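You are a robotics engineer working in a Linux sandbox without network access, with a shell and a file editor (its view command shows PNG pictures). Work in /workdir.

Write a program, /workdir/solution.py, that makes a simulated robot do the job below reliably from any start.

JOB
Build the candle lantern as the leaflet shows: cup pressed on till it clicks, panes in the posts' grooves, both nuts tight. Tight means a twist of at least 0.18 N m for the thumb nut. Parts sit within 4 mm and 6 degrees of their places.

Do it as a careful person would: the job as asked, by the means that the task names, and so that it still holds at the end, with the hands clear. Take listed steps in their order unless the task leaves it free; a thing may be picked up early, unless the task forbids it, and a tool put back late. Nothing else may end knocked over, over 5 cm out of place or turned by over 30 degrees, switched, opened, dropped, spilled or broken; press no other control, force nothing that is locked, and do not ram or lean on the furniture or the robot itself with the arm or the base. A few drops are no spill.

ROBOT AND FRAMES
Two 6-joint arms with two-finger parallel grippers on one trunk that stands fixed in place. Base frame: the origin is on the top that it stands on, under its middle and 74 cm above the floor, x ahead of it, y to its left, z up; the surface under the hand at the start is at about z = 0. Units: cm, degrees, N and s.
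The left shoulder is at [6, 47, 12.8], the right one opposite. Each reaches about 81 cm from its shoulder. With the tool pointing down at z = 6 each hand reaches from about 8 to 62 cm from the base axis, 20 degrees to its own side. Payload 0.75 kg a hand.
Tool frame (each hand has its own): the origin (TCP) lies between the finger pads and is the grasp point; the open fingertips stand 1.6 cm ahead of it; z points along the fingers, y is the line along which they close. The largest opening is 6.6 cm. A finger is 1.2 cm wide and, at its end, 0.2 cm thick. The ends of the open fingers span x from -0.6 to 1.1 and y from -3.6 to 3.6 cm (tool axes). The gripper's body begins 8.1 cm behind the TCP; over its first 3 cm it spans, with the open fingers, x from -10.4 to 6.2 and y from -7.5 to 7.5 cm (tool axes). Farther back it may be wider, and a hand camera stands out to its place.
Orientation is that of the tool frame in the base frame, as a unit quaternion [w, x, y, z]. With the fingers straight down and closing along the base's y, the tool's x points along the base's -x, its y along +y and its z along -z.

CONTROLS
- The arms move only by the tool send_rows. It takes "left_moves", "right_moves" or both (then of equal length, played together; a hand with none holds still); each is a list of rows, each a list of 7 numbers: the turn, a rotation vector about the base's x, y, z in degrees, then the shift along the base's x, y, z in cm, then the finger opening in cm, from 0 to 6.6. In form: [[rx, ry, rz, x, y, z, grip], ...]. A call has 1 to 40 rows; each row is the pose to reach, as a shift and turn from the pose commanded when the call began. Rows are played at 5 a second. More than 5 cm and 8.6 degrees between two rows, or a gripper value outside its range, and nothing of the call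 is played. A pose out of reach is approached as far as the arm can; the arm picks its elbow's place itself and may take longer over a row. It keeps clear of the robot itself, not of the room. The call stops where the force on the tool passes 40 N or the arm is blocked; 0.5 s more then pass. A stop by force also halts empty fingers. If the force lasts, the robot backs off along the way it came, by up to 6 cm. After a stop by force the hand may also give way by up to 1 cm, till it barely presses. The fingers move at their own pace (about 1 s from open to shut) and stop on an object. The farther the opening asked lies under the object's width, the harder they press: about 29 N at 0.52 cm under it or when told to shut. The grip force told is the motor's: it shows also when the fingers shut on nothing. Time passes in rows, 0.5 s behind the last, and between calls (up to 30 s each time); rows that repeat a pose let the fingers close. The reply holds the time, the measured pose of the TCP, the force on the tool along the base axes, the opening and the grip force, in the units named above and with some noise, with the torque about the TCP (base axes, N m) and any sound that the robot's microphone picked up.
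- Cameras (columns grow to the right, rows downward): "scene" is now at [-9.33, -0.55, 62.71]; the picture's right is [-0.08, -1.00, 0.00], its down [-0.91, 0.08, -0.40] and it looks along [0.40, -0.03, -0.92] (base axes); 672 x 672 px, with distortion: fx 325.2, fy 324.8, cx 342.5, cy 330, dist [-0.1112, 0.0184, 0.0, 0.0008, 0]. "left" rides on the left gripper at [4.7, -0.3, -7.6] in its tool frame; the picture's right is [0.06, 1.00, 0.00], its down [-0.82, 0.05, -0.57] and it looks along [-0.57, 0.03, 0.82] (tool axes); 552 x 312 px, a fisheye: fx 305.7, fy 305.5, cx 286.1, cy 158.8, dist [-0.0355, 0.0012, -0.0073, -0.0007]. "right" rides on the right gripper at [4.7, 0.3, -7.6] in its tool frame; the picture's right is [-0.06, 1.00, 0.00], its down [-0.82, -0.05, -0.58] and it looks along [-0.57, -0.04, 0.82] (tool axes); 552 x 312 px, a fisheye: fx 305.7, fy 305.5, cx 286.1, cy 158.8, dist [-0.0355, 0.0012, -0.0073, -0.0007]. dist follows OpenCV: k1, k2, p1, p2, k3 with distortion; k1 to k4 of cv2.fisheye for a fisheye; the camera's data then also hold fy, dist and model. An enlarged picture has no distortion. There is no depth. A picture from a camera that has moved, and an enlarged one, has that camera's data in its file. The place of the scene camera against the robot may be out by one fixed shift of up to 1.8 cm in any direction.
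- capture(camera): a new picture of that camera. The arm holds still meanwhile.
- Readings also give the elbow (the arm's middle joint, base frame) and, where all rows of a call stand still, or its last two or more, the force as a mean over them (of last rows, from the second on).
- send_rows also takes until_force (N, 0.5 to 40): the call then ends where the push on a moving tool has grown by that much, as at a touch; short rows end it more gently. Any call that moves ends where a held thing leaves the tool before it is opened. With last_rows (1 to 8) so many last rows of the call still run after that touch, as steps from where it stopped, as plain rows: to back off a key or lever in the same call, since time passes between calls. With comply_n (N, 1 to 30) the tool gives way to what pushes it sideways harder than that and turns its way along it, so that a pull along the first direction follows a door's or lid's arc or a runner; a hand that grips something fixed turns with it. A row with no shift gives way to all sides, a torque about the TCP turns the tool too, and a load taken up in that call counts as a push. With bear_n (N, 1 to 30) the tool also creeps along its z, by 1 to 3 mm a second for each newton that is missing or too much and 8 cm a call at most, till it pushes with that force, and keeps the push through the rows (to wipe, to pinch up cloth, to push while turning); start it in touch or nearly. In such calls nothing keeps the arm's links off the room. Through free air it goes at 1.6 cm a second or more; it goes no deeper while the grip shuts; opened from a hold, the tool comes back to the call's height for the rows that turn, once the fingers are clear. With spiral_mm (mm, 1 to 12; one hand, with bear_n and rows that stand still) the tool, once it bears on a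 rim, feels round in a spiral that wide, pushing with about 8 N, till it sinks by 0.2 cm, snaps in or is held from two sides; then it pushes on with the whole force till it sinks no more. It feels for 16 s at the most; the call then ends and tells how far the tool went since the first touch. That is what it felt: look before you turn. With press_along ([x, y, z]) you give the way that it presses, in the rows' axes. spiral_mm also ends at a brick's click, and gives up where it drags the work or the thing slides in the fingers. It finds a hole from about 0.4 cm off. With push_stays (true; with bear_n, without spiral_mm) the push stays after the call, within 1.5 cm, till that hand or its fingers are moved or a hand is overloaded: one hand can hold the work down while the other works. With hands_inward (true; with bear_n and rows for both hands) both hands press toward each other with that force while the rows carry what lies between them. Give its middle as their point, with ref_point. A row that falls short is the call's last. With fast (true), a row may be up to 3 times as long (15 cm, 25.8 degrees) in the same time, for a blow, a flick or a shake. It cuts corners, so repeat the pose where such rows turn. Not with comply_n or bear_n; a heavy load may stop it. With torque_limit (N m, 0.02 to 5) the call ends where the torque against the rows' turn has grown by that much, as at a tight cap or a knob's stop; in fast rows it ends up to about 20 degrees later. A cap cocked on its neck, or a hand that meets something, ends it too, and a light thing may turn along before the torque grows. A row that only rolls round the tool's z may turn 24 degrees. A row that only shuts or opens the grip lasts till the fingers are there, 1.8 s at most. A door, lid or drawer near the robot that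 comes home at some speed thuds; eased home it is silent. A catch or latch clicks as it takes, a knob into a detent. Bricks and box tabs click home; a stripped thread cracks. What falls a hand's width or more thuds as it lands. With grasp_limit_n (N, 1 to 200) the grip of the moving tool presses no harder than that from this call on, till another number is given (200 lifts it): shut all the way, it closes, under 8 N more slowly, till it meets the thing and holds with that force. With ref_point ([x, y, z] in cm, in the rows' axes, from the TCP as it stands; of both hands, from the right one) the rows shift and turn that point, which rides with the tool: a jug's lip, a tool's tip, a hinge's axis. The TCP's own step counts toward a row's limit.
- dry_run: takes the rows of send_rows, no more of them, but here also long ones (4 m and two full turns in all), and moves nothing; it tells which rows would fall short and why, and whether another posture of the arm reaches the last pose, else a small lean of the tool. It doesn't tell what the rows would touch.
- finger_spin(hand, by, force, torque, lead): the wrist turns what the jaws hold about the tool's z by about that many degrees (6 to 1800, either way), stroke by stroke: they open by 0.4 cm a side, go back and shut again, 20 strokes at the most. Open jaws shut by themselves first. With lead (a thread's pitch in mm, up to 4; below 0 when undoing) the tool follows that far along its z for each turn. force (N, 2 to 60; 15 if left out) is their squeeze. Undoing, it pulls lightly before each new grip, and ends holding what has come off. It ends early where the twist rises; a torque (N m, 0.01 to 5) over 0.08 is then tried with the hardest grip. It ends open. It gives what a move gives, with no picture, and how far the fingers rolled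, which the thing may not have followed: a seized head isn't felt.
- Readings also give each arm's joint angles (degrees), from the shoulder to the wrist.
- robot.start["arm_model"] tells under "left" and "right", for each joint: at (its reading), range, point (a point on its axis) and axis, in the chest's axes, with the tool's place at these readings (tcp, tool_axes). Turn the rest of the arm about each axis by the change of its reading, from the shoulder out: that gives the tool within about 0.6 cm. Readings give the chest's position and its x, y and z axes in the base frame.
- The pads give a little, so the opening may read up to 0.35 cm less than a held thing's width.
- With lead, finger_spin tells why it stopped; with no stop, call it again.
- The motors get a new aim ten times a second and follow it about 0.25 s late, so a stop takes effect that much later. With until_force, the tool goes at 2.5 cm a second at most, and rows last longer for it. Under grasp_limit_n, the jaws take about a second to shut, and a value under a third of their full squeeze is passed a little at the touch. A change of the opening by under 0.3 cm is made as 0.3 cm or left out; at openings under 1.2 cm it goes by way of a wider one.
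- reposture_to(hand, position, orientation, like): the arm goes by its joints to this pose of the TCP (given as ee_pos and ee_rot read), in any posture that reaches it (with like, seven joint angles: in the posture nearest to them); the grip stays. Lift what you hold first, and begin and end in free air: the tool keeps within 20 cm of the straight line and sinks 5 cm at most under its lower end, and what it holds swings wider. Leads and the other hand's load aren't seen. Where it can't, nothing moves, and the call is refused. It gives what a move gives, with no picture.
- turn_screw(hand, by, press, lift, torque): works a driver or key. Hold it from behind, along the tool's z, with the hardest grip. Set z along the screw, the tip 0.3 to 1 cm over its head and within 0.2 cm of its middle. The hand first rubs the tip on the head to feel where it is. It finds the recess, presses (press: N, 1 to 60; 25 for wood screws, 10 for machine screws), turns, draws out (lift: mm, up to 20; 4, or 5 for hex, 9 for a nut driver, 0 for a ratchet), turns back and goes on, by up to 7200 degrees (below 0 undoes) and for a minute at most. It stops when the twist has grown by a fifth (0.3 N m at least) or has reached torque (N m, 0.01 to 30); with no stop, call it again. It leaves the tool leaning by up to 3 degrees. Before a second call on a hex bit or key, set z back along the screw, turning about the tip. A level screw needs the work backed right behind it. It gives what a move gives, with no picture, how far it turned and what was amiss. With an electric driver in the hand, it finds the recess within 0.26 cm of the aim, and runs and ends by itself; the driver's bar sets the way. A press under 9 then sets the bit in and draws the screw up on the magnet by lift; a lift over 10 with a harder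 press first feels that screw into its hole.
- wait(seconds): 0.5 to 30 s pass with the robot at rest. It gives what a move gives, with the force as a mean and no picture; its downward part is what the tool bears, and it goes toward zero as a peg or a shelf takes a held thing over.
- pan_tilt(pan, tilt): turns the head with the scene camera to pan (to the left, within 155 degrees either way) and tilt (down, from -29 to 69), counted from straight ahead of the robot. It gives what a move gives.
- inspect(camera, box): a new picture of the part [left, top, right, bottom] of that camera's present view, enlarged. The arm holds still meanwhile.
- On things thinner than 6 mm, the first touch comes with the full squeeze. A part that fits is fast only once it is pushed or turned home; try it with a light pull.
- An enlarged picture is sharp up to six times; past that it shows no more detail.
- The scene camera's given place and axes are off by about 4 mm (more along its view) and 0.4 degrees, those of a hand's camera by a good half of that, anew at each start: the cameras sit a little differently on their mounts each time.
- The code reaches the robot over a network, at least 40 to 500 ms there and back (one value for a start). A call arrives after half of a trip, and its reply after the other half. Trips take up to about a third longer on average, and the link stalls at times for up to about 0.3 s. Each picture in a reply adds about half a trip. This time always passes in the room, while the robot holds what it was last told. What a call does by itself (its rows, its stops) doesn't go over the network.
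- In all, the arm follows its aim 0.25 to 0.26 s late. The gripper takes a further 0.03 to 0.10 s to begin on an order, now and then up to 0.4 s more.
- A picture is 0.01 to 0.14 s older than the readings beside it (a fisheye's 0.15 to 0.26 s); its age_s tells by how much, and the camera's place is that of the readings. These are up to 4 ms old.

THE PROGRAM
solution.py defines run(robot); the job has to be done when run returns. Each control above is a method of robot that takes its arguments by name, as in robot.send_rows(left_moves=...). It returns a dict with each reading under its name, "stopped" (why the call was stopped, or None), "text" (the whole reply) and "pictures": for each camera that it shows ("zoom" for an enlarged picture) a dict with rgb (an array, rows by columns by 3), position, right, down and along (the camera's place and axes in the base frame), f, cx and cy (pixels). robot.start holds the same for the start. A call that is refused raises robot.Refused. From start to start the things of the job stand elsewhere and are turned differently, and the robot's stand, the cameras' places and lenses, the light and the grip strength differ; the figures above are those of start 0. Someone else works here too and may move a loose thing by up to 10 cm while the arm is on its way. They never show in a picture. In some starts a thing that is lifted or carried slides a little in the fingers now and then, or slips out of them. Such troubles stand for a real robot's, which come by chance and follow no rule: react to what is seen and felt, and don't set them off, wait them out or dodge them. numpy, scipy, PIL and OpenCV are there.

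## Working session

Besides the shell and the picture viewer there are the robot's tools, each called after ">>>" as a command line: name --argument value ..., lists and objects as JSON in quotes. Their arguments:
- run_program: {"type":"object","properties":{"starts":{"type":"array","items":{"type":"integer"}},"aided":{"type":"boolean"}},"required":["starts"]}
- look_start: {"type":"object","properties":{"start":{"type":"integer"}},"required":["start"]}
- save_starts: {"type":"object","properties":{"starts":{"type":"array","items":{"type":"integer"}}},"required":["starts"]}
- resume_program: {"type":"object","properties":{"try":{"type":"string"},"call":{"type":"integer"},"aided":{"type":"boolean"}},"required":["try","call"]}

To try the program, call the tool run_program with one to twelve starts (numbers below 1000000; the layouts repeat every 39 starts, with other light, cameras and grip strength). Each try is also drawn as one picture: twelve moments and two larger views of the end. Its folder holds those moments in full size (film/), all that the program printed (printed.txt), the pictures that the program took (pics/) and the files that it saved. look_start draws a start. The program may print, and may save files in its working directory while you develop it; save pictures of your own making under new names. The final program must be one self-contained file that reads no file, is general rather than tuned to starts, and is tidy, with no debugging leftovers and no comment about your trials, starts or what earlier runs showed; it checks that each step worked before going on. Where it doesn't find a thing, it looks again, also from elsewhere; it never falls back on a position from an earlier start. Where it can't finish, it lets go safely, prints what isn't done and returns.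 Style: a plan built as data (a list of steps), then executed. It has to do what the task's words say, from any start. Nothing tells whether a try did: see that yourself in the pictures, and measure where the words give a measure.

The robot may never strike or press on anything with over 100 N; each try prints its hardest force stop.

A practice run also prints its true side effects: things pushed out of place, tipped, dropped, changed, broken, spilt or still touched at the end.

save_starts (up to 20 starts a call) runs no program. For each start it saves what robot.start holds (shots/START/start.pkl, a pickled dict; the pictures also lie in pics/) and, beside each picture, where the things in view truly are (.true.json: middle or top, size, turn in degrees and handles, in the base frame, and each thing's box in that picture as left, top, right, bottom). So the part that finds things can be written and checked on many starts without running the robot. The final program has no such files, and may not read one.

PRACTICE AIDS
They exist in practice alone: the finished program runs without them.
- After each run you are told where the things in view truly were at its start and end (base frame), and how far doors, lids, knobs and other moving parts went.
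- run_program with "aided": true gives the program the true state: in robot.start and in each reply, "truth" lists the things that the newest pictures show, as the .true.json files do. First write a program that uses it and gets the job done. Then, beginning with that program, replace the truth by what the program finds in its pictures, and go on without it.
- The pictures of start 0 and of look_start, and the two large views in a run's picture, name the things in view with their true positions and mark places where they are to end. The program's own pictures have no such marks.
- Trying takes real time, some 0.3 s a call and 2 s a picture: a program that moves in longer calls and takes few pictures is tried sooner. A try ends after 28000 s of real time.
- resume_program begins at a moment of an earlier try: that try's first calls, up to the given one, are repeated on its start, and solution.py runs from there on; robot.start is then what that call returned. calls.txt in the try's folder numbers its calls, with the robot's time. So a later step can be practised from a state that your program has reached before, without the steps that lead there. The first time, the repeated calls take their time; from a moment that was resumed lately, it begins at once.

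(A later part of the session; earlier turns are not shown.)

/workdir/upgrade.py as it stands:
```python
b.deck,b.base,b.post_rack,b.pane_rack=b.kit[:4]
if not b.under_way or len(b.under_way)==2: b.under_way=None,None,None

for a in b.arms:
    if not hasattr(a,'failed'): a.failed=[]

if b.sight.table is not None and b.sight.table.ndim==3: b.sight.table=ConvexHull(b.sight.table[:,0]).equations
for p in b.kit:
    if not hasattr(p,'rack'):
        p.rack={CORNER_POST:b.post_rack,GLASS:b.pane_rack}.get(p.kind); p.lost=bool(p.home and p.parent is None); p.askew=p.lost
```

```bash
cd /workdir && cat src/l_build.py
```

```text
# ---------------------------------------------------------------- building

class Seat:
    """A part's place on the base or in a rack, and the heights over it at which the part has to find its way in."""

    def __init__(self, name, kind, frame, entries, guides=(), thread=0.0, rack=None):
        self.name, self.kind, self.frame, self.entries, self.rack = name, kind, frame, entries, rack
        self.thread = thread  # how far over the seat a thread may stop the part
        self.guides = guides  # other seats, each with a point of its part that leads into this one
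        self.part, self.turn = None, np.eye(4)
        self.swing = None     # of a nut: the hand's heading on the base, and the roll that it has room for
        self.rise = entries[0] + 1.0

    def stretch(self, arm, sites):
        """How far an arm has to stretch over the seat, with the base at a site or at each of many."""
        height = self.kind.depth + max(self.rise, self.kind.overlap + 0.8)
        points = np.c_[apply(self.frame, self.kind.points) + height * Z, np.ones(len(self.kind.points))]
        return arm.linkage.stretch(np.swapaxes(sites @ points.T, -1, -2)[..., :3]).min(-1)


PROBES = 0.09 * np.array([(0, 0, 0), (0, 0, 0), (0, 1, 0), (0, -1, 0), (1, 0, 0), (-1, 0, 0), (1, 1, 0), (-1, -1, 0)])
TIGHT = 0.23  # the twist, in N m and with the wrist's friction, that a tight nut resists
FIRM = 0.28   # the twist that a nut is given, if the fingers do not slip first
SHORT = 0.09  # how far over the strap a nut waits for the other
AJAR = 3.4    # the opening in which the fingers go back round a nut


def movable(thing):
    return isinstance(thing, Part) and thing.kind in SMALL and thing.parent is None


class Builder(Mover):

    def __init__(self, robot):
        super().__init__(robot)
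        self.seated, self.stopped_over = [], False
        self.under_way = None, None, None  # the arm, the seat and the part

    def spare(self, kind):
        """The known parts of a kind that are not built in yet."""
        return [part for part in self.parts(kind) if part not in self.seated]

    def lift_for(self, part):
        if part.parent is self.base:
            return max(2.5, {GLASS: 18.0, CORNER_POST: 5.0}.get(part.kind, 0) - part.place[2])
        return super().lift_for(part)

    # ------------------------------------------------------------ a site for the base

    def arms_for(self, seat, site=None):
        """The arms that reach a seat at a site and, for a part that cannot stand on the table, also its rack."""
        racked = [part for part in self.spare(seat.kind) if part.parent in self.parts(POST_RACK, PANE_RACK)]
        return [arm for arm in self.arms if (site is None or seat.stretch(arm, site) < Linkage.STRETCH)
                and all(arm.linkage.stretch(part.place + 12 * Z) < 62 for part in racked)]

    def site_costs(self, sites, seats):
        """For each site: how hard the arms must stretch, and how many parts would have to change hands."""
        costs = np.zeros(len(sites))
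        for seat in seats:
            parts, options = self.spare(seat.kind), [np.full(len(sites), np.inf)]
            for arm in self.arms_for(seat):
                stretch = seat.stretch(arm, sites)
                strain = np.where((stretch > 35) & (stretch < 58.7), 0.4 * (stretch - 57.5).clip(0), np.inf)
                handed = parts and all(arm.linkage.stretch(part.place + 6 * Z) > 58 for part in parts)
                options.append(strain + bool(handed) * (3.0 if seat.kind is TOP_FRAME else 1.2))
            costs += np.min(options, 0)
        return costs

    def reaches(self, site, seats):
        """Whether the hands have room at all these seats with the base at a site."""
        start, self.base.pose = self.base.pose, site
        loose = [part for part in self.parts() if part.kind in SMALL and part.parent is None]
        try:
            for seat in seats:
                tools = [site @ seat.frame @ flat(0, 0, turn) @ grip for grip in seat.kind.grips(0)
                         for turn in ([0] if len(seat.kind.holds) > 4 else np.arange(0, 360, seat.kind.period))]
                spaces = [self.space(arm, loose + self.rig.bodies(), opening=seat.kind.opening)
                          for arm in self.arms_for(seat, site)]
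                if not any(self.grip_cost(space, seat.kind, tool, seat.rise) < np.inf for space in spaces for tool in tools):
                    return False
            return True
        finally:
            self.base.pose = start

    def sites(self, seats):
        """Sites from which the seats can be filled, those that make the least work first."""
        others = [thing for thing in self.things if thing not in self.rig.bodies() and not thing.rides_on(self.base)]
        grid = np.mgrid[16:42:1.5, -24:24:1.0, 15:180:15].reshape(3, -1).T
        costs = self.site_costs(np.array([flat(*site) for site in grid]), seats)
        costs += (length(grid[:, :2] - self.base.place[:2]) / 100 + (19 - grid[:, 0]).clip(0) / 10
                  + np.abs(wrap(grid[:, 2] - yaw_of(self.base.pose), 180)) / 400)
        for k, thing in product(np.flatnonzero(costs < np.inf), others):
            room = gap(BASE.shape, flat(*grid[k]), thing.shape, thing.pose) if costs[k] < np.inf else FAR
            costs[k] += (FAR - room) / 20 if room > (1.4 if movable(thing) else 2.5) else 1.0 if movable(thing) else np.inf
        taken = []
        for k in np.argsort(costs)[:np.sum(costs < np.inf)]:
            if all(length((grid[k] - other) * [1, 1, 0.1]) > 2.5 for other in taken):
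                taken.append(grid[k])
                yield flat(*grid[k])

    def best_carry(self, site, loose):
        """The carry to a site that needs the fewest of the loose parts cleared away: its cost, itself and those."""
        best = np.inf, None, None
        hemmed = [part for part in loose if length(part.place - site[:3, 3]) < 26
                  and not any(self.takes(arm, part, part.pose, site) for arm in self.arms)
                  and any(self.takes(arm, part, part.pose, flat(99, 0)) for arm in self.arms)]
        for carry in Carry.options(self, site):
            blocking = list(dict.fromkeys(carry.in_the_way() + hemmed))
            cost = len(blocking) + carry.lift / 5
            if cost < best[0] and set(blocking) <= set(loose) and carry.find_holds(blocking):
                best = cost, carry, blocking
        return best

    def choose_carry(self, sites, seats):
        """Of the first few sites that the base can be carried to, the best: cost, carry and what is in its way."""
        carries, loose = [], [part for part in self.parts() if movable(part) and self.gets_at(part)]
        for count, site in enumerate(sites):
            cost, carry, blocking = self.best_carry(site, loose) if self.reaches(site, seats) else (np.inf, None, None)
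            if carry:
                carries.append((cost + self.site_costs(site[None], seats)[0] + count / 20, carry, blocking))
            if len(carries) == 4 or count == 24:
                break
        return min(carries, key=lambda item: item[0], default=(np.inf, None, None))

    def place_base(self, seats):
        """Bring the base to where the hands can fill these seats from straight above, or to a stop on the way."""
        cost, carry, blocking = self.choose_carry(self.sites(seats), seats)
        stops = sorted((flat(*stop) for stop in product((20, 24, 28, 32), (-4, 1, 6, 11), (60, 90, 120))),
                       key=lambda stop: length(offset(stop, flat(25, 3, 80)) * [1, 1, 0, 0, 0, 0.2]))
        if cost > 5 and not self.stopped_over:
            self.stopped_over = True
            cost, carry, blocking = min((cost, carry, blocking), self.choose_carry(stops, []), key=lambda item: item[0])
        if not carry:
            raise Trouble("the base cannot be brought within reach")
        log('CARRY', round(cost, 1), carry.site[:2, 3], yaw_of(carry.site).round(), round(carry.turn), carry.lift, list(carry.holds.values()), [b.name for b in blocking])
        for part in sorted(blocking, key=lambda part: -part.kind.height):
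            wanted = [arm for seat in seats if seat.kind is part.kind for arm in self.arms_for(seat, carry.site)]
            nearest = min(wanted or [self.glazier()], key=lambda arm: length(part.place - arm.linkage.shoulder))
            self.shift(part, nearest, carry.poses)
        self.park()
        self.carry_base(carry)

    def make_room(self):
        """Move the tall parts that the posts would keep the hands from."""
        posts = Body("posts", rack_shape(SOCKET + 1.1, SOCKET + 1.1, BOARD + POST + TENON), self.base.pose)
        for part in self.parts(STRAP, HOOD):
            if not part.fallen() and not self.gets_at(part, [posts]) and self.gets_at(part):
                self.shift(part, self.glazier())

    # ------------------------------------------------------------ putting a part in

    def pose_of(self, seat):
        """A seat's pose in the room, shifted and turned along with the parts that lead into it."""
        frame = seat.frame
        if seat.guides:
            drawn = np.array([apply(guide.frame @ guide.turn, point) for guide, point in seat.guides])
            found = np.array([apply(guide.part.local, point) for guide, point in seat.guides])
            turn = np.degrees(np.cross(unit(drawn[1] - drawn[0]), unit(found[1] - found[0]))[2])
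            frame = moved(frame, np.r_[(found - drawn).mean(0)[:2], 0, 0, 0, turn])
        return (seat.rack or self.base).pose @ frame @ seat.turn

    def shaky(self, parts):
        """Parts of the lantern, as loose as they sit in it."""
        play = {CORNER_POST: (0.03, 1.5), TOP_FRAME: (0.04, 0.2), HOOD: (0.05, 0.5), STRAP: (0.06, 0.4), NUT: (0.03, 0)}
        return [Loose(part, (shift, shift, 0.02), (0.1, 0.1, turn))
                for part in parts if part.kind in play for shift, turn in [play[part.kind]]]

    def work_views(self, arm, part, holder):
        deck = self.deck if self.deck.parent is holder else holder
        return [self.sight.view(arm), self.sight.view(None, outline_points([part, deck]))]

    def look_at_work(self, arm, part, slack, views=None, rack=None):
        """Fit a part, held or put in, and the lantern or a rack to pictures from the hand and from the head."""
        holder = rack or self.base
        others = [other for other in self.family(holder) if other is not part]
        views = views or self.work_views(arm, part, holder)
        for _ in range(2):
            loose = [self.in_hand(arm, slack) if part is arm.held else Loose(part, 0.15 * slack, 1.5 * slack),
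                     on_table(holder, 0.15 * slack, 0.5 * slack), *self.shaky(others)]
            if self.sight.measure(arm, views, [part, *others], loose, least=0.4, rest=0.4):
                return
            self.sight.measure(None, views, others, [on_table(holder, 0.8, 3)])
        raise Trouble(f"the {part.name} or the {holder.name} is not where it should be")

    def hardest(self, seats):
        """Of the seats that are still empty, the one that is hardest to reach."""
        return max((seat for seat in seats if seat.part is None), key=lambda seat: min(
            [seat.stretch(arm, self.base.pose) for arm in self.arms_for(seat)] or [0]))

    def take(self, way, seat):
        seat.turn = inv(self.base.pose @ seat.frame) @ way.goal
        self.under_way = way.arm, seat, way.part
        self.pick(way)

    def fetch(self, seats, stage):
        """Get a part for one of the seats into a hand that reaches that seat.

        Where no hand has a way, the base is stood elsewhere for the rest of the stage, or the part is brought nearer.
        """
        kind = seats[0].kind
        self.search(*LARGE)
        self.tidy_up()
        self.search(*LARGE, *[kind] * (not self.spare(kind)))
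        self.stopped_over = False
        for _ in range(5):
            seat, parts = self.hardest(seats), self.spare(kind)
            if not parts or self.missing(BASE):
                raise Trouble(f"no {kind.name if self.base in self.things else 'base'} is to be seen")
            way = cheapest(self.way(part, self.base.pose @ seat.frame, seat.rise) for part in parts)
            if way:
                log('WAY', seat.name, way.arm.side, round(way.cost, 1))
                return self.take(way, seat)
            rest = [seat for seat in stage if seat.part is None]
            if not self.reaches(self.base.pose, rest) and not any(part.kind is TOP_FRAME for part in self.seated):
                self.place_base(rest)
            elif self.arms_for(seat, self.base.pose) and parts[0].parent is None:
                self.shift(*min(product(parts, self.arms_for(seat, self.base.pose)),
                                key=lambda pair: pair[1].linkage.stretch(pair[0].place)))
        raise Trouble(f"there is no way to bring the {kind.name} to its seat")

    def swung(self, arm, seat):
        """How far any corner of the held part has moved in the fingers since it was last seen."""
        part, loose = arm.held, self.in_hand(arm, 2.5)
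        fit = Fit(self.work_views(arm, part, seat.rack or self.base), [part], [loose], self.sight.screens()).search()
        way = length(apply(part.local, part.shape.cloud) - apply(loose.first, part.shape.cloud)).max()
        log('swung', round(way, 2), round(fit.quality(), 2), offset(part.local, loose.first))
        loose.undo()
        return way if fit.quality() > 0.4 else np.inf

    def insert(self, arm, seat):
        """Lower the held part through the seat's entries, feeling for them, until it rests."""
        rig, part = self.rig, arm.held

        def tool(height, shift=np.zeros(3)):
            return self.pose_of(seat) @ pose(shift + height * Z) @ inv(part.local)

        for _ in range(3):
            self.bring(arm, self.pose_of(seat) @ pose(seat.rise * Z))
            reached = all(arm.linkage.solve(tool(height), Linkage.STRETCH + 0.4) is not None for height in (0, seat.rise))
            if reached and self.sunk(part) < 0.55 * part.kind.overlap:
                break
            self.grip_anew(arm)
        self.hover(arm, [tool(seat.rise + more) for more in (0.8, 0)])
        self.look_at_work(arm, part, 1.0, rack=seat.rack)
        rig.slide(arm, tool(seat.entries[0] + 0.7), 0.5)
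        for entry in seat.entries:
            for probe in PROBES:
                if rig.creep(arm, tool(entry + 0.5), part.local[:3, 3], 0.4) > 0.6:
                    raise Trouble(f"the {part.name} meets something on its way in")
                self.look_at_work(arm, part, 0.4, rack=seat.rack)
                left = rig.creep(arm, tool(entry - 0.45, probe), part.local[:3, 3])
                if 0.15 <= left < 0.9 and part.kind is TOP_FRAME:
                    rig.rub(arm, tool(entry), 0.22, 3.0)
                    left = rig.creep(arm, tool(entry - 0.45), part.local[:3, 3])
                log('entry', entry, left, offset(part.pose, self.pose_of(seat)))
                if left < 0.15:
                    break
                rig.slide(arm, tool(entry + 1.0), 0.5)
            else:
                raise Trouble(f"the {part.name} does not go in")
        if part.kind in (GLASS, STRAP) and self.swung(arm, seat) > 0.45:
            raise Trouble(f"a corner of the {part.name} has caught")
        rig.creep(arm, tool(min(0.5 + seat.thread, entry - 0.4)), part.local[:3, 3], 0.8, 12)
        left = rig.creep(arm, tool(-0.6), part.local[:3, 3], 0.2)
        log('seated', left - 0.6, offset(part.pose, self.pose_of(seat)))

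    def click_home(self, arm):
        """Press the held part down, harder and harder, till it clicks."""
        rig, joints = self.rig, arm.joints
        for force in (8, 13, 18, 22, 26, 29, 31):
            if "snap" in rig.heard or rig.push(arm, joints, force):
                break
            log('press', force, arm.force, arm.hand.place - arm.linkage.real(joints)[:3, 3], arm.joints - joints)
        rig.ease(arm)
        if "snap" not in rig.heard:
            raise Trouble(f"the {arm.held.name} does not click")

    def install(self, seats, stage):
        """Fill one of these seats; stage are all the seats that are filled with the base at one site."""
        arm, seat, part = self.under_way
        if part not in self.parts() or part.parent not in (self.base, arm.hand):
            self.under_way = None, None, None
            self.fetch(seats, stage)
        elif not arm.held and not self.sits(seat, part):
            way = self.way(part, self.base.pose @ seat.frame, seat.rise)
            if not way:
                raise Trouble(f"there is no way to take the {part.name} out again")
            self.take(way, seat)
        arm, seat, part = self.under_way
        if arm.held:
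            self.rig.heard = ""
            self.insert(arm, seat)
            if seat.kind is CUP:
                self.click_home(arm)
                part.pose = self.pose_of(seat)
            self.release(arm, self.base)
            views = self.work_views(arm, part, self.base)
            if not self.sits(seat, part):
                places = [part.local, inv(self.base.pose) @ self.pose_of(seat) @ pose(0.65 * seat.thread * Z)]
                self.sight.likeliest(views, [part], places, lambda: Loose(part, 0.15, 1.5))
            self.look_at_work(arm, part, 1.0, views)
        log('DONE', seat.name, offset(part.pose, self.pose_of(seat)))
        if not self.sits(seat, part):
            raise Trouble(f"the {part.name} does not sit right")
        seat.part, self.under_way = part, (None, None, None)
        self.seated.append(part)

    def sits(self, seat, part, screwed=False):
        miss = offset(part.pose, self.pose_of(seat))
        miss[2] -= np.clip(miss[2], 0, 0 if screwed else seat.thread)
        return length(miss[:3]) < 0.35 and length(miss[3:5] if part.kind.round else miss[3:]) < 5

    # ------------------------------------------------------------ screwing

    def roll_room(self, arm, seat):
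        """The heading, on the base, in the middle of the widest roll that the hand has at a nut; and that roll."""
        place = apply(self.base.pose @ seat.frame, 2.2 * Z)
        space, bearing = self.space(arm, [seat.part, *self.rig.bodies()], opening=AJAR), bearing_of(arm, place)
        joints = arm.linkage.solve(pose(place, hand_down(bearing)))
        if joints is not None:
            rolls = np.arange(-160, 161, 5)
            room = np.array([space.clearance(joints + roll * np.eye(6)[5]) for roll in rolls])
            for span in (80, 70, 60, 50, 40):
                least = np.lib.stride_tricks.sliding_window_view(room, span // 5 + 1).min(1)
                if least.max() > 0.2:
                    return bearing - rolls[least.argmax()] - span / 2 - yaw_of(self.base.pose), span
        raise Trouble(f"the {arm.side} hand has no room to turn the {seat.name}")

    def nut_grip(self, seat, roll=0.0, inset=0.0):
        """The tool at a nut, which lies inset along the pads from the axis of the roll."""
        heading = yaw_of(self.base.pose) + seat.swing[0]
        return pose(seat.part.place + 2.0 * Z + inset * rot(heading * Z) @ X, hand_down(heading - roll))

    def reach_nut(self, seat):
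        """Bring the open fingers round a nut; gives the arm and its roll."""
        arm = min(self.arms, key=lambda arm: seat.stretch(arm, self.base.pose))
        seat.swing = seat.swing or self.roll_room(arm, seat)
        if length(arm.hand.place - self.nut_grip(seat)[:3, 3]) > 0.7:
            self.back_off(arm)
            arm.opening = AJAR
            self.hover(arm, [NUT.clear_of(self.nut_grip(seat), 1.5)])
            self.look_at_work(arm, seat.part, 1.0)
            self.rig.slide(arm, self.nut_grip(seat))
        return arm, seat.swing[1]

    def wind_up(self, arm, seat, inset):
        """Centre the open fingers on a nut, at the start of their roll."""
        tool, arm.opening = self.nut_grip(seat, -seat.swing[1] / 2, inset), AJAR
        self.rig.slide(arm, tool, 4.0)
        self.rig.settle(arm, tool)
        self.rig.ease(arm)

    def gap_under(self, seat):
        return apply(inv(self.deck.pose), seat.part.place)[2] - FRAME - FOOT

    def run_down(self, seat):
        """Run a nut down in quick strokes till it is just short of the strap."""
        arm, span = self.reach_nut(seat)
        stroke = [(0, 0.0), *[(span / 4, 0.0)] * 4, (0, 0.0), (0, AJAR), *[(-span / 4, AJAR)] * 4]
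        advance = PITCH * span / 360
        for _ in range(12):
            strokes = min(6, round((self.gap_under(seat) - SHORT) / advance))
            log('screw', seat.name, round(self.gap_under(seat), 2), span)
            if strokes < 2:
                return
            self.wind_up(arm, seat, PAD / 3)
            for count in ((strokes + 1) // 2, strokes // 2):
                if self.rig.roll(arm, stroke * count + [(0, AJAR)] * 2):
                    raise Trouble(f"the {seat.name} does not turn freely")
            seat.part.local = shifted(seat.part.local, -strokes * advance * Z)
            self.look_at_work(arm, seat.part, 0.7)
        raise Trouble(f"the {seat.name} does not run down")

    def twist(self, arm, span, limit):
        """A stroke in steps, till the nut resists a twist of limit or slides off the pads.

        Gives the twist after each step, and whether the nut has stayed between the pads.
        """
        felt, rolled, held = [0.0], 0, True
        while rolled < span and felt[-1] < limit and held:
            step = min(10 if felt[-1] > limit - 0.06 else 20, span - rolled)
            if self.rig.roll(arm, [(0, 0.0), (step, 0.0), (0, 0.0), (0, 0.0)]):
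                raise Trouble("the fingers lose the nut")
            rolled, held = rolled + step, arm.width > NUT.width - 0.27
            felt.append(arm.moment[2])
        log('   twist', limit, rolled, np.array(felt[1:]), 'w', arm.width)
        self.rig.roll(arm, [(0, AJAR), *[(-rolled / 4, AJAR)] * 4, (0, AJAR), (0, AJAR)])
        return felt[1:], held

    def screw_home(self, seat):
        """Tighten a nut; gives whether it was tight already."""
        (arm, span), peaks = self.reach_nut(seat), []
        for stroke in range(14):
            self.wind_up(arm, seat, PAD)
            felt, held = self.twist(arm, span, FIRM if stroke else TIGHT)
            if not stroke and max(felt[:2]) >= TIGHT:
                return True
            seat.part.local = shifted(seat.part.local, -np.clip(self.gap_under(seat), 0, PITCH * span / 360) * Z)
            peaks.append(max(felt))
            if stroke % 4 == 3 or not held:
                self.look_at_work(arm, seat.part, 0.7 if held else 2.0)
            if peaks[-1] >= FIRM or sum(peak >= TIGHT for peak in peaks) == 3:
                return False
        raise Trouble(f"the {seat.name} does not get tight")

    def tighten(self, seats):
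        """Tighten the nuts by turns, as each eases the other, till one is found to be tight already."""
        for visit, seat in enumerate(seats * 4):
            if self.screw_home(seat) and visit:
                return
        raise Trouble("the nuts do not stay tight")

    # ------------------------------------------------------------ trouble, and the end

    def back_off(self, arm):
        """Draw a hand out of the work: an empty one along its fingers, a full one upward."""
        if arm.held and arm.width < arm.held.kind.width_in(arm.held.grip) * 0.5:
            self.forget(arm.held)
            arm.held.attach(None)
            arm.held = None
        if not arm.held and arm.opening < arm.width + 0.3 and arm.opening < WIDE:
            self.rig.grip([arm], min(arm.width + 1.0, WIDE))
        for _ in range(10):
            way = Z if arm.held else -arm.hand.pose[:3, 2]
            path = arm.line(shifted(arm.hand.pose, 2 * way))
            if path is None or self.space(arm).clearance(arm.joints) > 1.2:
                break
            self.rig.drive({arm: path}, 0.8)

    def look_below(self, part):
        """Look whether a part that has left the fingers has dropped back into its rack, or on into its seat."""
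        (parent, local), (_, seat, taken), lost_at = part.home, self.under_way, part.pose
        places = [(parent, parent.pose @ local)] if parent else []
        if taken is part and length((self.pose_of(seat) - lost_at)[:2, 3]) < 4:
            places += [(self.base, self.pose_of(seat) @ pose(height * Z)) for height in (0.65 * seat.thread, *seat.entries)]
        for part.parent, part.pose in places:
            if self.sight.measure(None, [self.sight.view(None, outline_points([part]))], [part], [Loose(part, 0.1, 1.5)]):
                self.things.append(part)
                return
        part.parent, part.pose = None, lost_at

    def put_back(self, arm):
        """Put the held part into its rack, if it has one, or else where it was taken from."""
        part, (parent, local) = arm.held, arm.held.home
        if part.rack:
            parent, local = part.rack, inv(part.rack.pose) @ Righter(self, part, arm).best_slot(part.grip)
            depth = parent.kind.height - apply(local, part.shape.cloud)[:, 2].min()
            self.insert(arm, Seat("slot", part.kind, local, [depth], rack=parent))
        else:
            self.lower(arm, local if parent is None else parent.pose @ local)
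        self.release(arm, parent)

    def stand_up(self, part):
        """Right a fallen part; a post or a pane goes back into its rack."""
        for _ in range(10):
            part.pose, way = Righter.best_way(self, part)
            log('STAND', part.name, fmt(part.pose), *((way.arm.side, round(way.cost, 1), fmt(way.goal), 'tilt', 180 - lean_of(part.pose @ way.grip).round()) if way else ()))
            if way:
                self.pick(way)
                if part.rack and lean_of(way.goal) < 5:
                    self.put_back(way.arm)
                else:
                    self.put_down(way.arm, way.goal)
            elif part.kind is GLASS:
                Raiser(self, part).go_on()
            else:
                self.doubt(part)
                break
            if not part.fallen():
                return
        raise Trouble(f"there is no way to stand the {part.name} up")

    def tidy_up(self):
        """Find what has been dropped or knocked over, and right it."""
        for part in self.missing():
            if part.lost and part.kind.holds:
                self.hunt(part)
        for part in sorted(filter(Part.fallen, self.parts()), key=lambda part: -apply(part.pose, part.shape.bounds[0])[2]):
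            self.stand_up(part)

    def regroup(self, afresh):
        """Draw the hands back and look round; a held part is put back to start afresh, or if it has no seat to go to."""
        for arm in self.arms:
            self.back_off(arm)
        self.park(*[arm for arm in self.arms if not arm.held])
        for part in self.missing():
            if part.home:
                self.look_below(part)
        if self.sight.table is not None:
            self.look_round()
        for arm in self.arms:
            if arm.held and (afresh or arm.held not in self.under_way):
                self.put_back(arm)

    def finish(self, seats):
        """Take the hands away, and see that each part sits where it belongs."""
        for arm in self.arms:
            self.back_off(arm)
        self.park()
        parts = self.family(self.base)
        view = self.sight.view(None, outline_points(parts))
        fit = Fit([view], parts, [on_table(self.base, 0.3, 1), *self.shaky(parts)], self.sight.screens()).search()
        log('FINISH', [(part.name, round(fit.quality(part), 2), round(fit.seen[part])) for part in parts])
        if fit.quality() < self.sight.GOOD:
            raise Trouble("the lantern does not look right")
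        for seat in seats:
            if not self.sits(seat, seat.part, screwed=True):
                raise Trouble(f"the {seat.name} does not sit right")

    def give_up(self):
        """Put what is held back where it was taken from, and take the hands away."""
        self.regroup(True)
        self.park()
```

```bash
cd /workdir && grep -h FINISH runs/058_*/log.txt runs/063_*/log.txt runs/06[4-8]_*/log.txt 2>/dev/null | cut -c1-420; grep -l FINISH runs/058_*/log.txt runs/063_*/log.txt; cat build.py; cat sol_dev.py; cat harness.py
```

```text
[1001 1800s] FINISH [('base', np.float64(0.82), 140), ('frame', np.float64(0.88), 281), ('hood', np.float64(0.86), 233), ('strap', np.float64(0.64), 267), ('cup', np.float64(0.68), 13), ('candle', 0.0, 0), ('nut', np.float64(0.88), 61), ('nut', np.float64(0.87), 73), ('post', 0.0, 0), ('post', np.float64(0.68), 53), ('post', 0.0, 0), ('post', np.float64(0.59), 84), ('pane', 0.0, 0), ('pane', np.float64(0.83), 27), ('
[1037 1816s] FINISH [('base', np.float64(0.79), 139), ('frame', np.float64(0.87), 279), ('hood', np.float64(0.84), 244), ('strap', np.float64(0.66), 273), ('cup', np.float64(0.6), 11), ('candle', 0.0, 0), ('nut', np.float64(0.83), 76), ('nut', np.float64(0.86), 66), ('post', np.float64(0.68), 76), ('post', np.float64(0.63), 52), ('post', 0.0, 0), ('post', 0.0, 0), ('pane', 0.0, 0), ('pane', np.float64(0.88), 29), ('p
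[1017 2026s] FINISH [('base', np.float64(0.79), 137), ('frame', np.float64(0.89), 286), ('hood', np.float64(0.89), 226), ('strap', np.float64(0.63), 259), ('cup', 0.0, 0), ('candle', 0.0, 0), ('nut', np.float64(0.88), 58), ('nut', np.float64(0.88), 76), ('post', 0.0, 0), ('post', np.float64(0.73), 48), ('post', 0.0, 0), ('post', np.float64(0.59), 77), ('pane', 0.0, 0), ('pane', np.float64(0.91), 27), ('pane', 0.0, 0)
[919 1591s] FINISH [('base', np.float64(0.81), 139), ('frame', np.float64(0.88), 278), ('hood', np.float64(0.87), 241), ('strap', np.float64(0.61), 264), ('cup', np.float64(0.59), 14), ('candle', 0.0, 0), ('nut', np.float64(0.85), 67), ('nut', np.float64(0.84), 74), ('post', np.float64(0.72), 77), ('post', np.float64(0.78), 53), ('post', 0.0, 0), ('post', 0.0, 0), ('pane', 0.0, 0), ('pane', np.float64(0.84), 29), ('p
[929 1673s] FINISH [('base', np.float64(0.81), 101), ('frame', np.float64(0.92), 262), ('hood', np.float64(0.83), 266), ('strap', np.float64(0.68), 289), ('cup', np.float64(0.49), 24), ('candle', 0.0, 0), ('nut', np.float64(0.79), 73), ('nut', np.float64(0.82), 76), ('post', 0.0, 0), ('post', 0.0, 0), ('post', np.float64(0.64), 91), ('post', np.float64(0.79), 60), ('pane', 0.0, 0), ('pane', np.float64(0.84), 31), ('p
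[1141 2288s] FINISH [('base', np.float64(0.82), 163), ('frame', np.float64(0.9), 290), ('hood', np.float64(0.89), 231), ('strap', np.float64(0.59), 256), ('cup', 0.0, 0), ('candle', 0.0, 0), ('nut', np.float64(0.86), 62), ('nut', np.float64(0.88), 73), ('post', np.float64(0.72), 57), ('post', np.float64(0.75), 42), ('post', 0.0, 0), ('post', 0.0, 0), ('pane', 0.0, 0), ('pane', np.float64(0.95), 23), ('pane', 0.0, 0),
[920 1612s] FINISH [('base', np.float64(0.81), 141), ('frame', np.float64(0.9), 274), ('hood', np.float64(0.87), 234), ('strap', np.float64(0.59), 271), ('cup', np.float64(0.57), 7), ('candle', 0.0, 0), ('nut', np.float64(0.83), 70), ('nut', np.float64(0.83), 64), ('post', np.float64(0.72), 74), ('post', np.float64(0.69), 51), ('post', 0.0, 0), ('post', 0.0, 0), ('pane', 0.0, 0), ('pane', np.float64(0.93), 27), ('pan
[954 1736s] FINISH [('base', np.float64(0.86), 141), ('frame', np.float64(0.91), 287), ('hood', np.float64(0.9), 234), ('strap', np.float64(0.63), 278), ('cup', 0.0, 0), ('candle', 0.0, 0), ('nut', np.float64(0.87), 75), ('nut', np.float64(0.88), 66), ('post', 0.0, 0), ('post', 0.0, 0), ('post', np.float64(0.58), 73), ('post', np.float64(0.75), 51), ('pane', 0.0, 0), ('pane', np.float64(0.91), 28), ('pane', 0.0, 0), 
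[959 1703s] FINISH [('base', np.float64(0.75), 138), ('frame', np.float64(0.86), 290), ('hood', np.float64(0.84), 233), ('strap', np.float64(0.61), 272), ('cup', np.float64(0.72), 5), ('candle', 0.0, 0), ('nut', np.float64(0.83), 78), ('nut', np.float64(0.86), 64), ('post', 0.0, 0), ('post', 0.0, 0), ('post', np.float64(0.62), 72), ('post', np.float64(0.7), 50), ('pane', 0.0, 0), ('pane', np.float64(0.89), 28), ('pan
[978 1661s] FINISH [('base', np.float64(0.82), 143), ('frame', np.float64(0.88), 286), ('hood', np.float64(0.87), 234), ('strap', np.float64(0.61), 258), ('cup', np.float64(0.83), 1), ('candle', 0.0, 0), ('nut', np.float64(0.85), 69), ('nut', np.float64(0.81), 76), ('post', np.float64(0.7), 74), ('post', np.float64(0.63), 50), ('post', 0.0, 0), ('post', 0.0, 0), ('pane', 0.0, 0), ('pane', np.float64(0.9), 27), ('pane
[1037 1738s] FINISH [('base', np.float64(0.84), 156), ('frame', np.float64(0.91), 288), ('hood', np.float64(0.88), 225), ('strap', np.float64(0.61), 245), ('cup', 0.0, 0), ('candle', 0.0, 0), ('nut', np.float64(0.86), 70), ('nut', np.float64(0.88), 56), ('post', np.float64(0.76), 68), ('post', np.float64(0.71), 47), ('post', 0.0, 0), ('post', 0.0, 0), ('pane', 0.0, 0), ('pane', np.float64(0.94), 25), ('pane', 0.0, 0)
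[1500 2760s] FINISH [('base', np.float64(0.42), 169), ('frame', np.float64(0.45), 266), ('hood', np.float64(0.88), 244), ('strap', np.float64(0.12), 261), ('cup', 0.0, 0), ('candle', 0.0, 0), ('nut', np.float64(0.8), 51), ('nut', np.float64(0.21), 71), ('post', 0.0, 0), ('post', np.float64(0.2), 55), ('post', 0.0, 0), ('post', np.float64(0.62), 90), ('pane', 0.0, 0), ('pane', np.float64(0.47), 25), ('pane', 0.0, 0), 
[1504 2765s] FINISH [('base', np.float64(0.84), 171), ('frame', np.float64(0.9), 271), ('hood', np.float64(0.9), 240), ('strap', np.float64(0.12), 257), ('cup', 0.0, 0), ('candle', 0.0, 0), ('nut', np.float64(0.88), 50), ('nut', np.float64(0.8), 71), ('post', 0.0, 0), ('post', np.float64(0.72), 54), ('post', 0.0, 0), ('post', np.float64(0.64), 86), ('pane', 0.0, 0), ('pane', np.float64(0.9), 25), ('pane', 0.0, 0), ('
[950 1816s] FINISH [('base', np.float64(0.81), 142), ('frame', np.float64(0.89), 287), ('hood', np.float64(0.05), 233), ('strap', np.float64(0.59), 263), ('cup', 0.0, 0), ('candle', 0.0, 0), ('nut', np.float64(0.86), 71), ('nut', np.float64(0.86), 63), ('post', np.float64(0.71), 78), ('post', np.float64(0.64), 50), ('post', 0.0, 0), ('post', 0.0, 0), ('pane', 0.0, 0), ('pane', np.float64(0.68), 27), ('pane', 0.0, 0),
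[956 1824s] FINISH [('base', np.float64(0.82), 142), ('frame', np.float64(0.89), 287), ('hood', np.float64(0.05), 234), ('strap', np.float64(0.6), 258), ('cup', 0.0, 0), ('candle', 0.0, 0), ('nut', np.float64(0.86), 71), ('nut', np.float64(0.86), 63), ('post', np.float64(0.71), 78), ('post', np.float64(0.65), 50), ('post', 0.0, 0), ('post', 0.0, 0), ('pane', 0.0, 0), ('pane', np.float64(0.68), 27), ('pane', 0.0, 0), 
[1125 2026s] FINISH [('base', np.float64(0.85), 144), ('frame', np.float64(0.9), 288), ('hood', np.float64(0.87), 235), ('strap', np.float64(0.64), 276), ('cup', 0.0, 0), ('candle', 0.0, 0), ('nut', np.float64(0.87), 64), ('nut', np.float64(0.83), 78), ('post', 0.0, 0), ('post', np.float64(0.7), 50), ('post', 0.0, 0), ('post', np.float64(0.59), 70), ('pane', 0.0, 0), ('pane', np.float64(0.78), 27), ('pane', 0.0, 0), 
[1091 1919s] FINISH [('base', np.float64(0.86), 144), ('frame', np.float64(0.9), 289), ('hood', np.float64(0.91), 235), ('strap', np.float64(0.7), 272), ('cup', 0.0, 0), ('candle', 0.0, 0), ('nut', np.float64(0.86), 64), ('nut', np.float64(0.84), 75), ('post', 0.0, 0), ('post', 0.0, 0), ('post', np.float64(0.67), 70), ('post', np.float64(0.69), 49), ('pane', 0.0, 0), ('pane', np.float64(0.92), 28), ('pane', 0.0, 0), 
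[1057 1878s] FINISH [('base', np.float64(0.81), 165), ('frame', np.float64(0.92), 287), ('hood', np.float64(0.9), 226), ('strap', np.float64(0.58), 240), ('cup', 0.0, 0), ('candle', 0.0, 0), ('nut', np.float64(0.83), 56), ('nut', np.float64(0.86), 72), ('post', np.float64(0.69), 64), ('post', np.float64(0.81), 46), ('post', 0.0, 0), ('post', 0.0, 0), ('pane', 0.0, 0), ('pane', np.float64(0.9), 22), ('pane', 0.0, 0), 
[1060 1739s] FINISH [('base', np.float64(0.84), 144), ('frame', np.float64(0.88), 287), ('hood', np.float64(0.86), 227), ('strap', np.float64(0.61), 252), ('cup', 0.0, 0), ('candle', 0.0, 0), ('nut', np.float64(0.86), 59), ('nut', np.float64(0.87), 70), ('post', np.float64(0.72), 67), ('post', np.float64(0.67), 46), ('post', 0.0, 0), ('post', 0.0, 0), ('pane', 0.0, 0), ('pane', np.float64(0.91), 27), ('pane', 0.0, 0)
runs/058_start102/log.txt
runs/058_start103/log.txt
runs/058_start105/log.txt
runs/058_start106/log.txt
runs/058_start107/log.txt
runs/058_start108/log.txt
runs/058_start109/log.txt
runs/058_start113/log.txt
runs/058_start114/log.txt
runs/058_start116/log.txt
runs/063_start140/log.txt
runs/063_start141/log.txt
runs/063_start142/log.txt
runs/063_start143/log.txt
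runs/063_start146/log.txt
runs/063_start147/log.txt
runs/063_start150/log.txt
"""concatenate src/*.py into final.py, without dev lines"""
import glob,re,ast,sys
text=''.join(open(f).read() for f in sorted(glob.glob('/workdir/src/*.py')))
lines=[l for l in text.split('\n') if not re.match(r'\s*(log|spy)\(',l)]
head=open('/workdir/head.txt').read()
out=head+'\n'.join(lines)
tree=ast.parse(out)
assert 'log(' not in out and 'spy(' not in out
open('/workdir/final.py','w').write(out)
# unused names, long lines
for fn in ast.walk(tree):
    if isinstance(fn,ast.FunctionDef):
        st={n.id for n in ast.walk(fn) if isinstance(n,ast.Name) and isinstance(n.ctx,ast.Store)}|{a.arg for a in fn.args.args}
        ld={n.id for n in ast.walk(fn) if isinstance(n,ast.Name) and isinstance(n.ctx,ast.Load)}
        un=st-ld-{'_','self','cls'}
        if un: print('unused in',fn.name,un)
words=re.findall(r'\w+',out)
for n in ast.walk(tree):
    if isinstance(n,(ast.FunctionDef,ast.ClassDef)) and words.count(n.name)<2 and n.name not in('__init__','run'): print('never used',n.name)
for n in tree.body:
    if isinstance(n,ast.Assign):
        for t in ast.walk(n.targets[0]):
            if isinstance(t,ast.Name) and words.count(t.id)<2: print('never used',t.id)
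long=[(i+1,len(l)) for i,l in enumerate(out.split('\n')) if len(l)>125]
print(len(out.split('\n')),'lines; long:',long)
import sys; sys.path.insert(0,'/workdir')
def run(robot):
    import harness as H
    H.cv2.setNumThreads(1)
    b=H.main(robot,until='check the lantern')
    nuts=[s for s in H.LAST['seats'].values() if s.swing]
    if len(nuts)==2 and H.LAST.get('until'):
        for seat in nuts:
            arm,span=b.reach_nut(seat); b.wind_up(arm,seat,0.25); H.log('VERIFY',H.np.array(b.twist(arm,span,0.2)[0]))
        print('finished',H.carry_out(b,H.LAST['plan'][-1],2))
"""dev only: logging, checkpoints, truth"""
from dev import *
import dev,os,traceback
LOG=open('log.txt','w') if not os.getcwd().rstrip('/').endswith('workdir') else sys.stdout
class Counted:
    def __init__(s,robot,n=0): s.__dict__.update(r=robot,n=n,truth=None,last=None,t=0,pic=None)
    def __getattr__(s,k):
        a=getattr(s.r,k)
        if k in('start','Refused'): return a
        def f(**kw):
            s.__dict__['n']+=1; r=a(**kw); s.__dict__['last']=r
            if r.get('truth'):
                s.__dict__['truth']=r['truth']
                if k in('capture','inspect'): print(json.dumps([s.n,[(t['name'],t['centre'],t['yaw'],t['tilt'],t['foot_top_z']) for t in r['truth']]]),file=open('truth.txt','a'))
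            if 't' in r: s.__dict__['t']=r['t']
            if 'left_grip_width' in r: print(s.n,r['t'],k,len(kw.get('left_moves') or kw.get('right_moves') or []),*[x for a in('left','right') if a+'_moves' in kw for x in(a[0],r[a+'_ee_pos'],r[a+'_grip_width'],r[a+'_grip_force'],r[a+'_ft_force'],r[a+'_moment'],kw[a+'_moves'][-1][-1])],int(time.time()),file=open('raw.txt','a'))
            if r.get('stopped'): log('STOPPED',r['stopped'])
            extra=[l for l in r['text'].split('\n') if not l.startswith(('stops so far','t:','left_','right_','chest','head pan','left joints allow','right joints allow','taken','truth'))] if k not in('capture','inspect') else []
            if extra: log('EXTRA',extra,[k for k in r if not k.startswith(('left_','right_','chest','head')) and k not in('t','text','pictures','stopped','truth')])
            return r
        return f
R=[None]; LAST={}
def log(*a):
    print('[%d %.0fs]'%((R[0].n,R[0].t) if R[0] else (0,0)),*a,file=LOG,flush=True)
dev.log=log
def fmt(T): return '(%.2f %.2f %.2f y%.1f l%.1f)'%(*T[:3,3],yaw_of(T),lean_of(T))
_measure=Sight.measure
def measure(self,arm,views,bodies,loose,*a,**k):
    t=time.process_time(); h0=arm.hand.pose if arm else None; fits=[]
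    _undo=Loose.undo; shots=[]
    def draw():
        if not shots: shots.append([overlay(v,bodies,self.screens()) for v in views])
    def undo(s): draw(); _undo(s)
    _q=Fit.quality
    def q(s,*b): fits[:]=[s]; return _q(s,*b)
    Loose.undo=undo; Fit.quality=q
    try: f=_measure(self,arm,views,bodies,loose,*a,**k)
    finally: Loose.undo=_undo; Fit.quality=_q
    draw(); os.makedirs('ov',exist_ok=True); mont(shots[0],len(views),'ov/%04d.jpg'%R[0].n)
    log('look',arm.side[0] if arm else '-','OK' if f else 'FAIL',' '.join('%s %.2f/%d'%(b.name[:6],fits[0].quality(b),fits[0].seen[b]) for b in bodies[:4]),'| hand',offset(arm.hand.pose,h0) if arm else '',
        *['| %s %s'%(l.body.name,offset(l.frame(),(l.first if l.body.parent is None else l.body.parent.pose@l.first)@l.pivot)) for l in loose[:2]],'%.1fs'%(time.process_time()-t))
    return f
Sight.measure=measure
def wrap_robot(robot,n=0): R[0]=Counted(robot,n); return R[0]
KINDS={k.name:k for k in list(globals().values()) if isinstance(k,Kind)}
class Pk(pickle.Pickler):
    def persistent_id(s,o):
        if isinstance(o,Kind): return ('kind',o.name)
        if isinstance(o,Counted): return ('robot','')
        if isinstance(o,Shape):
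            for k in KINDS.values():
                if k.shape is o: return ('shape',k.name)
        if isinstance(o,Seat): return ('seat',o.name)
def seats_of(plan):
    out={}
    for step in plan:
        for a in step[2:]:
            for s in a if isinstance(a,list) else [a]:
                if isinstance(s,Seat): out[s.name]=s
    return out
def save(b,plan,number,tag=''):
    with open('state_%d.pkl'%R[0].n,'wb') as f: Pk(f).dump((b,{n:(s.part,s.turn) for n,s in seats_of(plan).items()},plan[number][0],R[0].n))
    log('=====',plan[number][0],tag,'cpu %.0f'%time.process_time(),'rss',__import__('resource').getrusage(0).ru_maxrss//1024,time.strftime('%H:%M'))
def load(robot,path):
    plan=make_plan(); seats=seats_of(plan); c=wrap_robot(robot) if robot else None
    class Up(pickle.Unpickler):
        def persistent_load(s,p): return {'kind':lambda:KINDS[p[1]],'shape':lambda:KINDS[p[1]].shape,'robot':lambda:c,'seat':lambda:seats[p[1]]}[p[0]]()
    b,st,name,n=Up(open('/workdir/runs/'+path,'rb')).load()
    for k,(part,turn) in st.items(): seats[k].part,seats[k].turn=part,turn
    if robot:
        c.__dict__['n']=n
        for a in b.arms:
            if a.side+'_ee_pos' in robot.start: assert np.abs(a.linkage.read(robot.start,a.side)-a.joints).max()<1,'wrong call'
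    if os.path.exists('/workdir/upgrade.py'): exec(open('/workdir/upgrade.py').read(),{**globals(),'b':b,'plan':plan})
    return b,plan,[s[0] for s in plan].index(name)
def show_truth(*names):
    for t in R[0].truth or []:
        if any(n in t['name'] for n in names): log('   truth',t['name'],t['centre'],t['yaw'],t['tilt'],t['foot_top_z'])
_nudge=Rig.nudge
VERBOSE=[0]
def nudge(self,arm,goal,point,shift):
    b=apply(arm.hand.pose,point); _nudge(self,arm,goal,point,shift); a=apply(arm.hand.pose,point)
    if VERBOSE[0]: log('   nudge',shift,'gone',a-b,'miss',apply(goal,point)-a,offset(goal,arm.hand.pose)[3:],'F',arm.force)
Rig.nudge=nudge
def _print(*a): log('PRINT',*a); print(*a)
dev.print=_print
def main(robot,path=None,until=None,strict=False):
    if path: b,plan,first=load(robot,path)
    else: b,plan,first=Builder(wrap_robot(robot)),make_plan(),0
    for number,step in list(enumerate(plan))[first:]:
        save(b,plan,number)
        LAST.update(seats=seats_of(plan),plan=plan)
        if until and step[0].startswith(until): LAST['until']=1; return b
        if step[0]=='press the cup on':
            for p in b.parts(): log('   map',p.name,fmt(p.pose))
        try: ok=carry_out(b,step,*([1] if strict else []))
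        except Exception: log(traceback.format_exc()); raise
        if not ok:
            if not strict: carry_out(b,("let go",Builder.give_up),2)
            print('not done:',step[0]); return b
    log('BUILT'); print('built in %.0f s'%R[0].t); return b
NAMES={'lantern base':BASE,'beeswax candle':CANDLE,'corner post':CORNER_POST,'glass pane':GLASS,'top frame':TOP_FRAME,'copper hood':HOOD,'strap handle':STRAP,'candle cup':CUP,'thumb nut':NUT}
```

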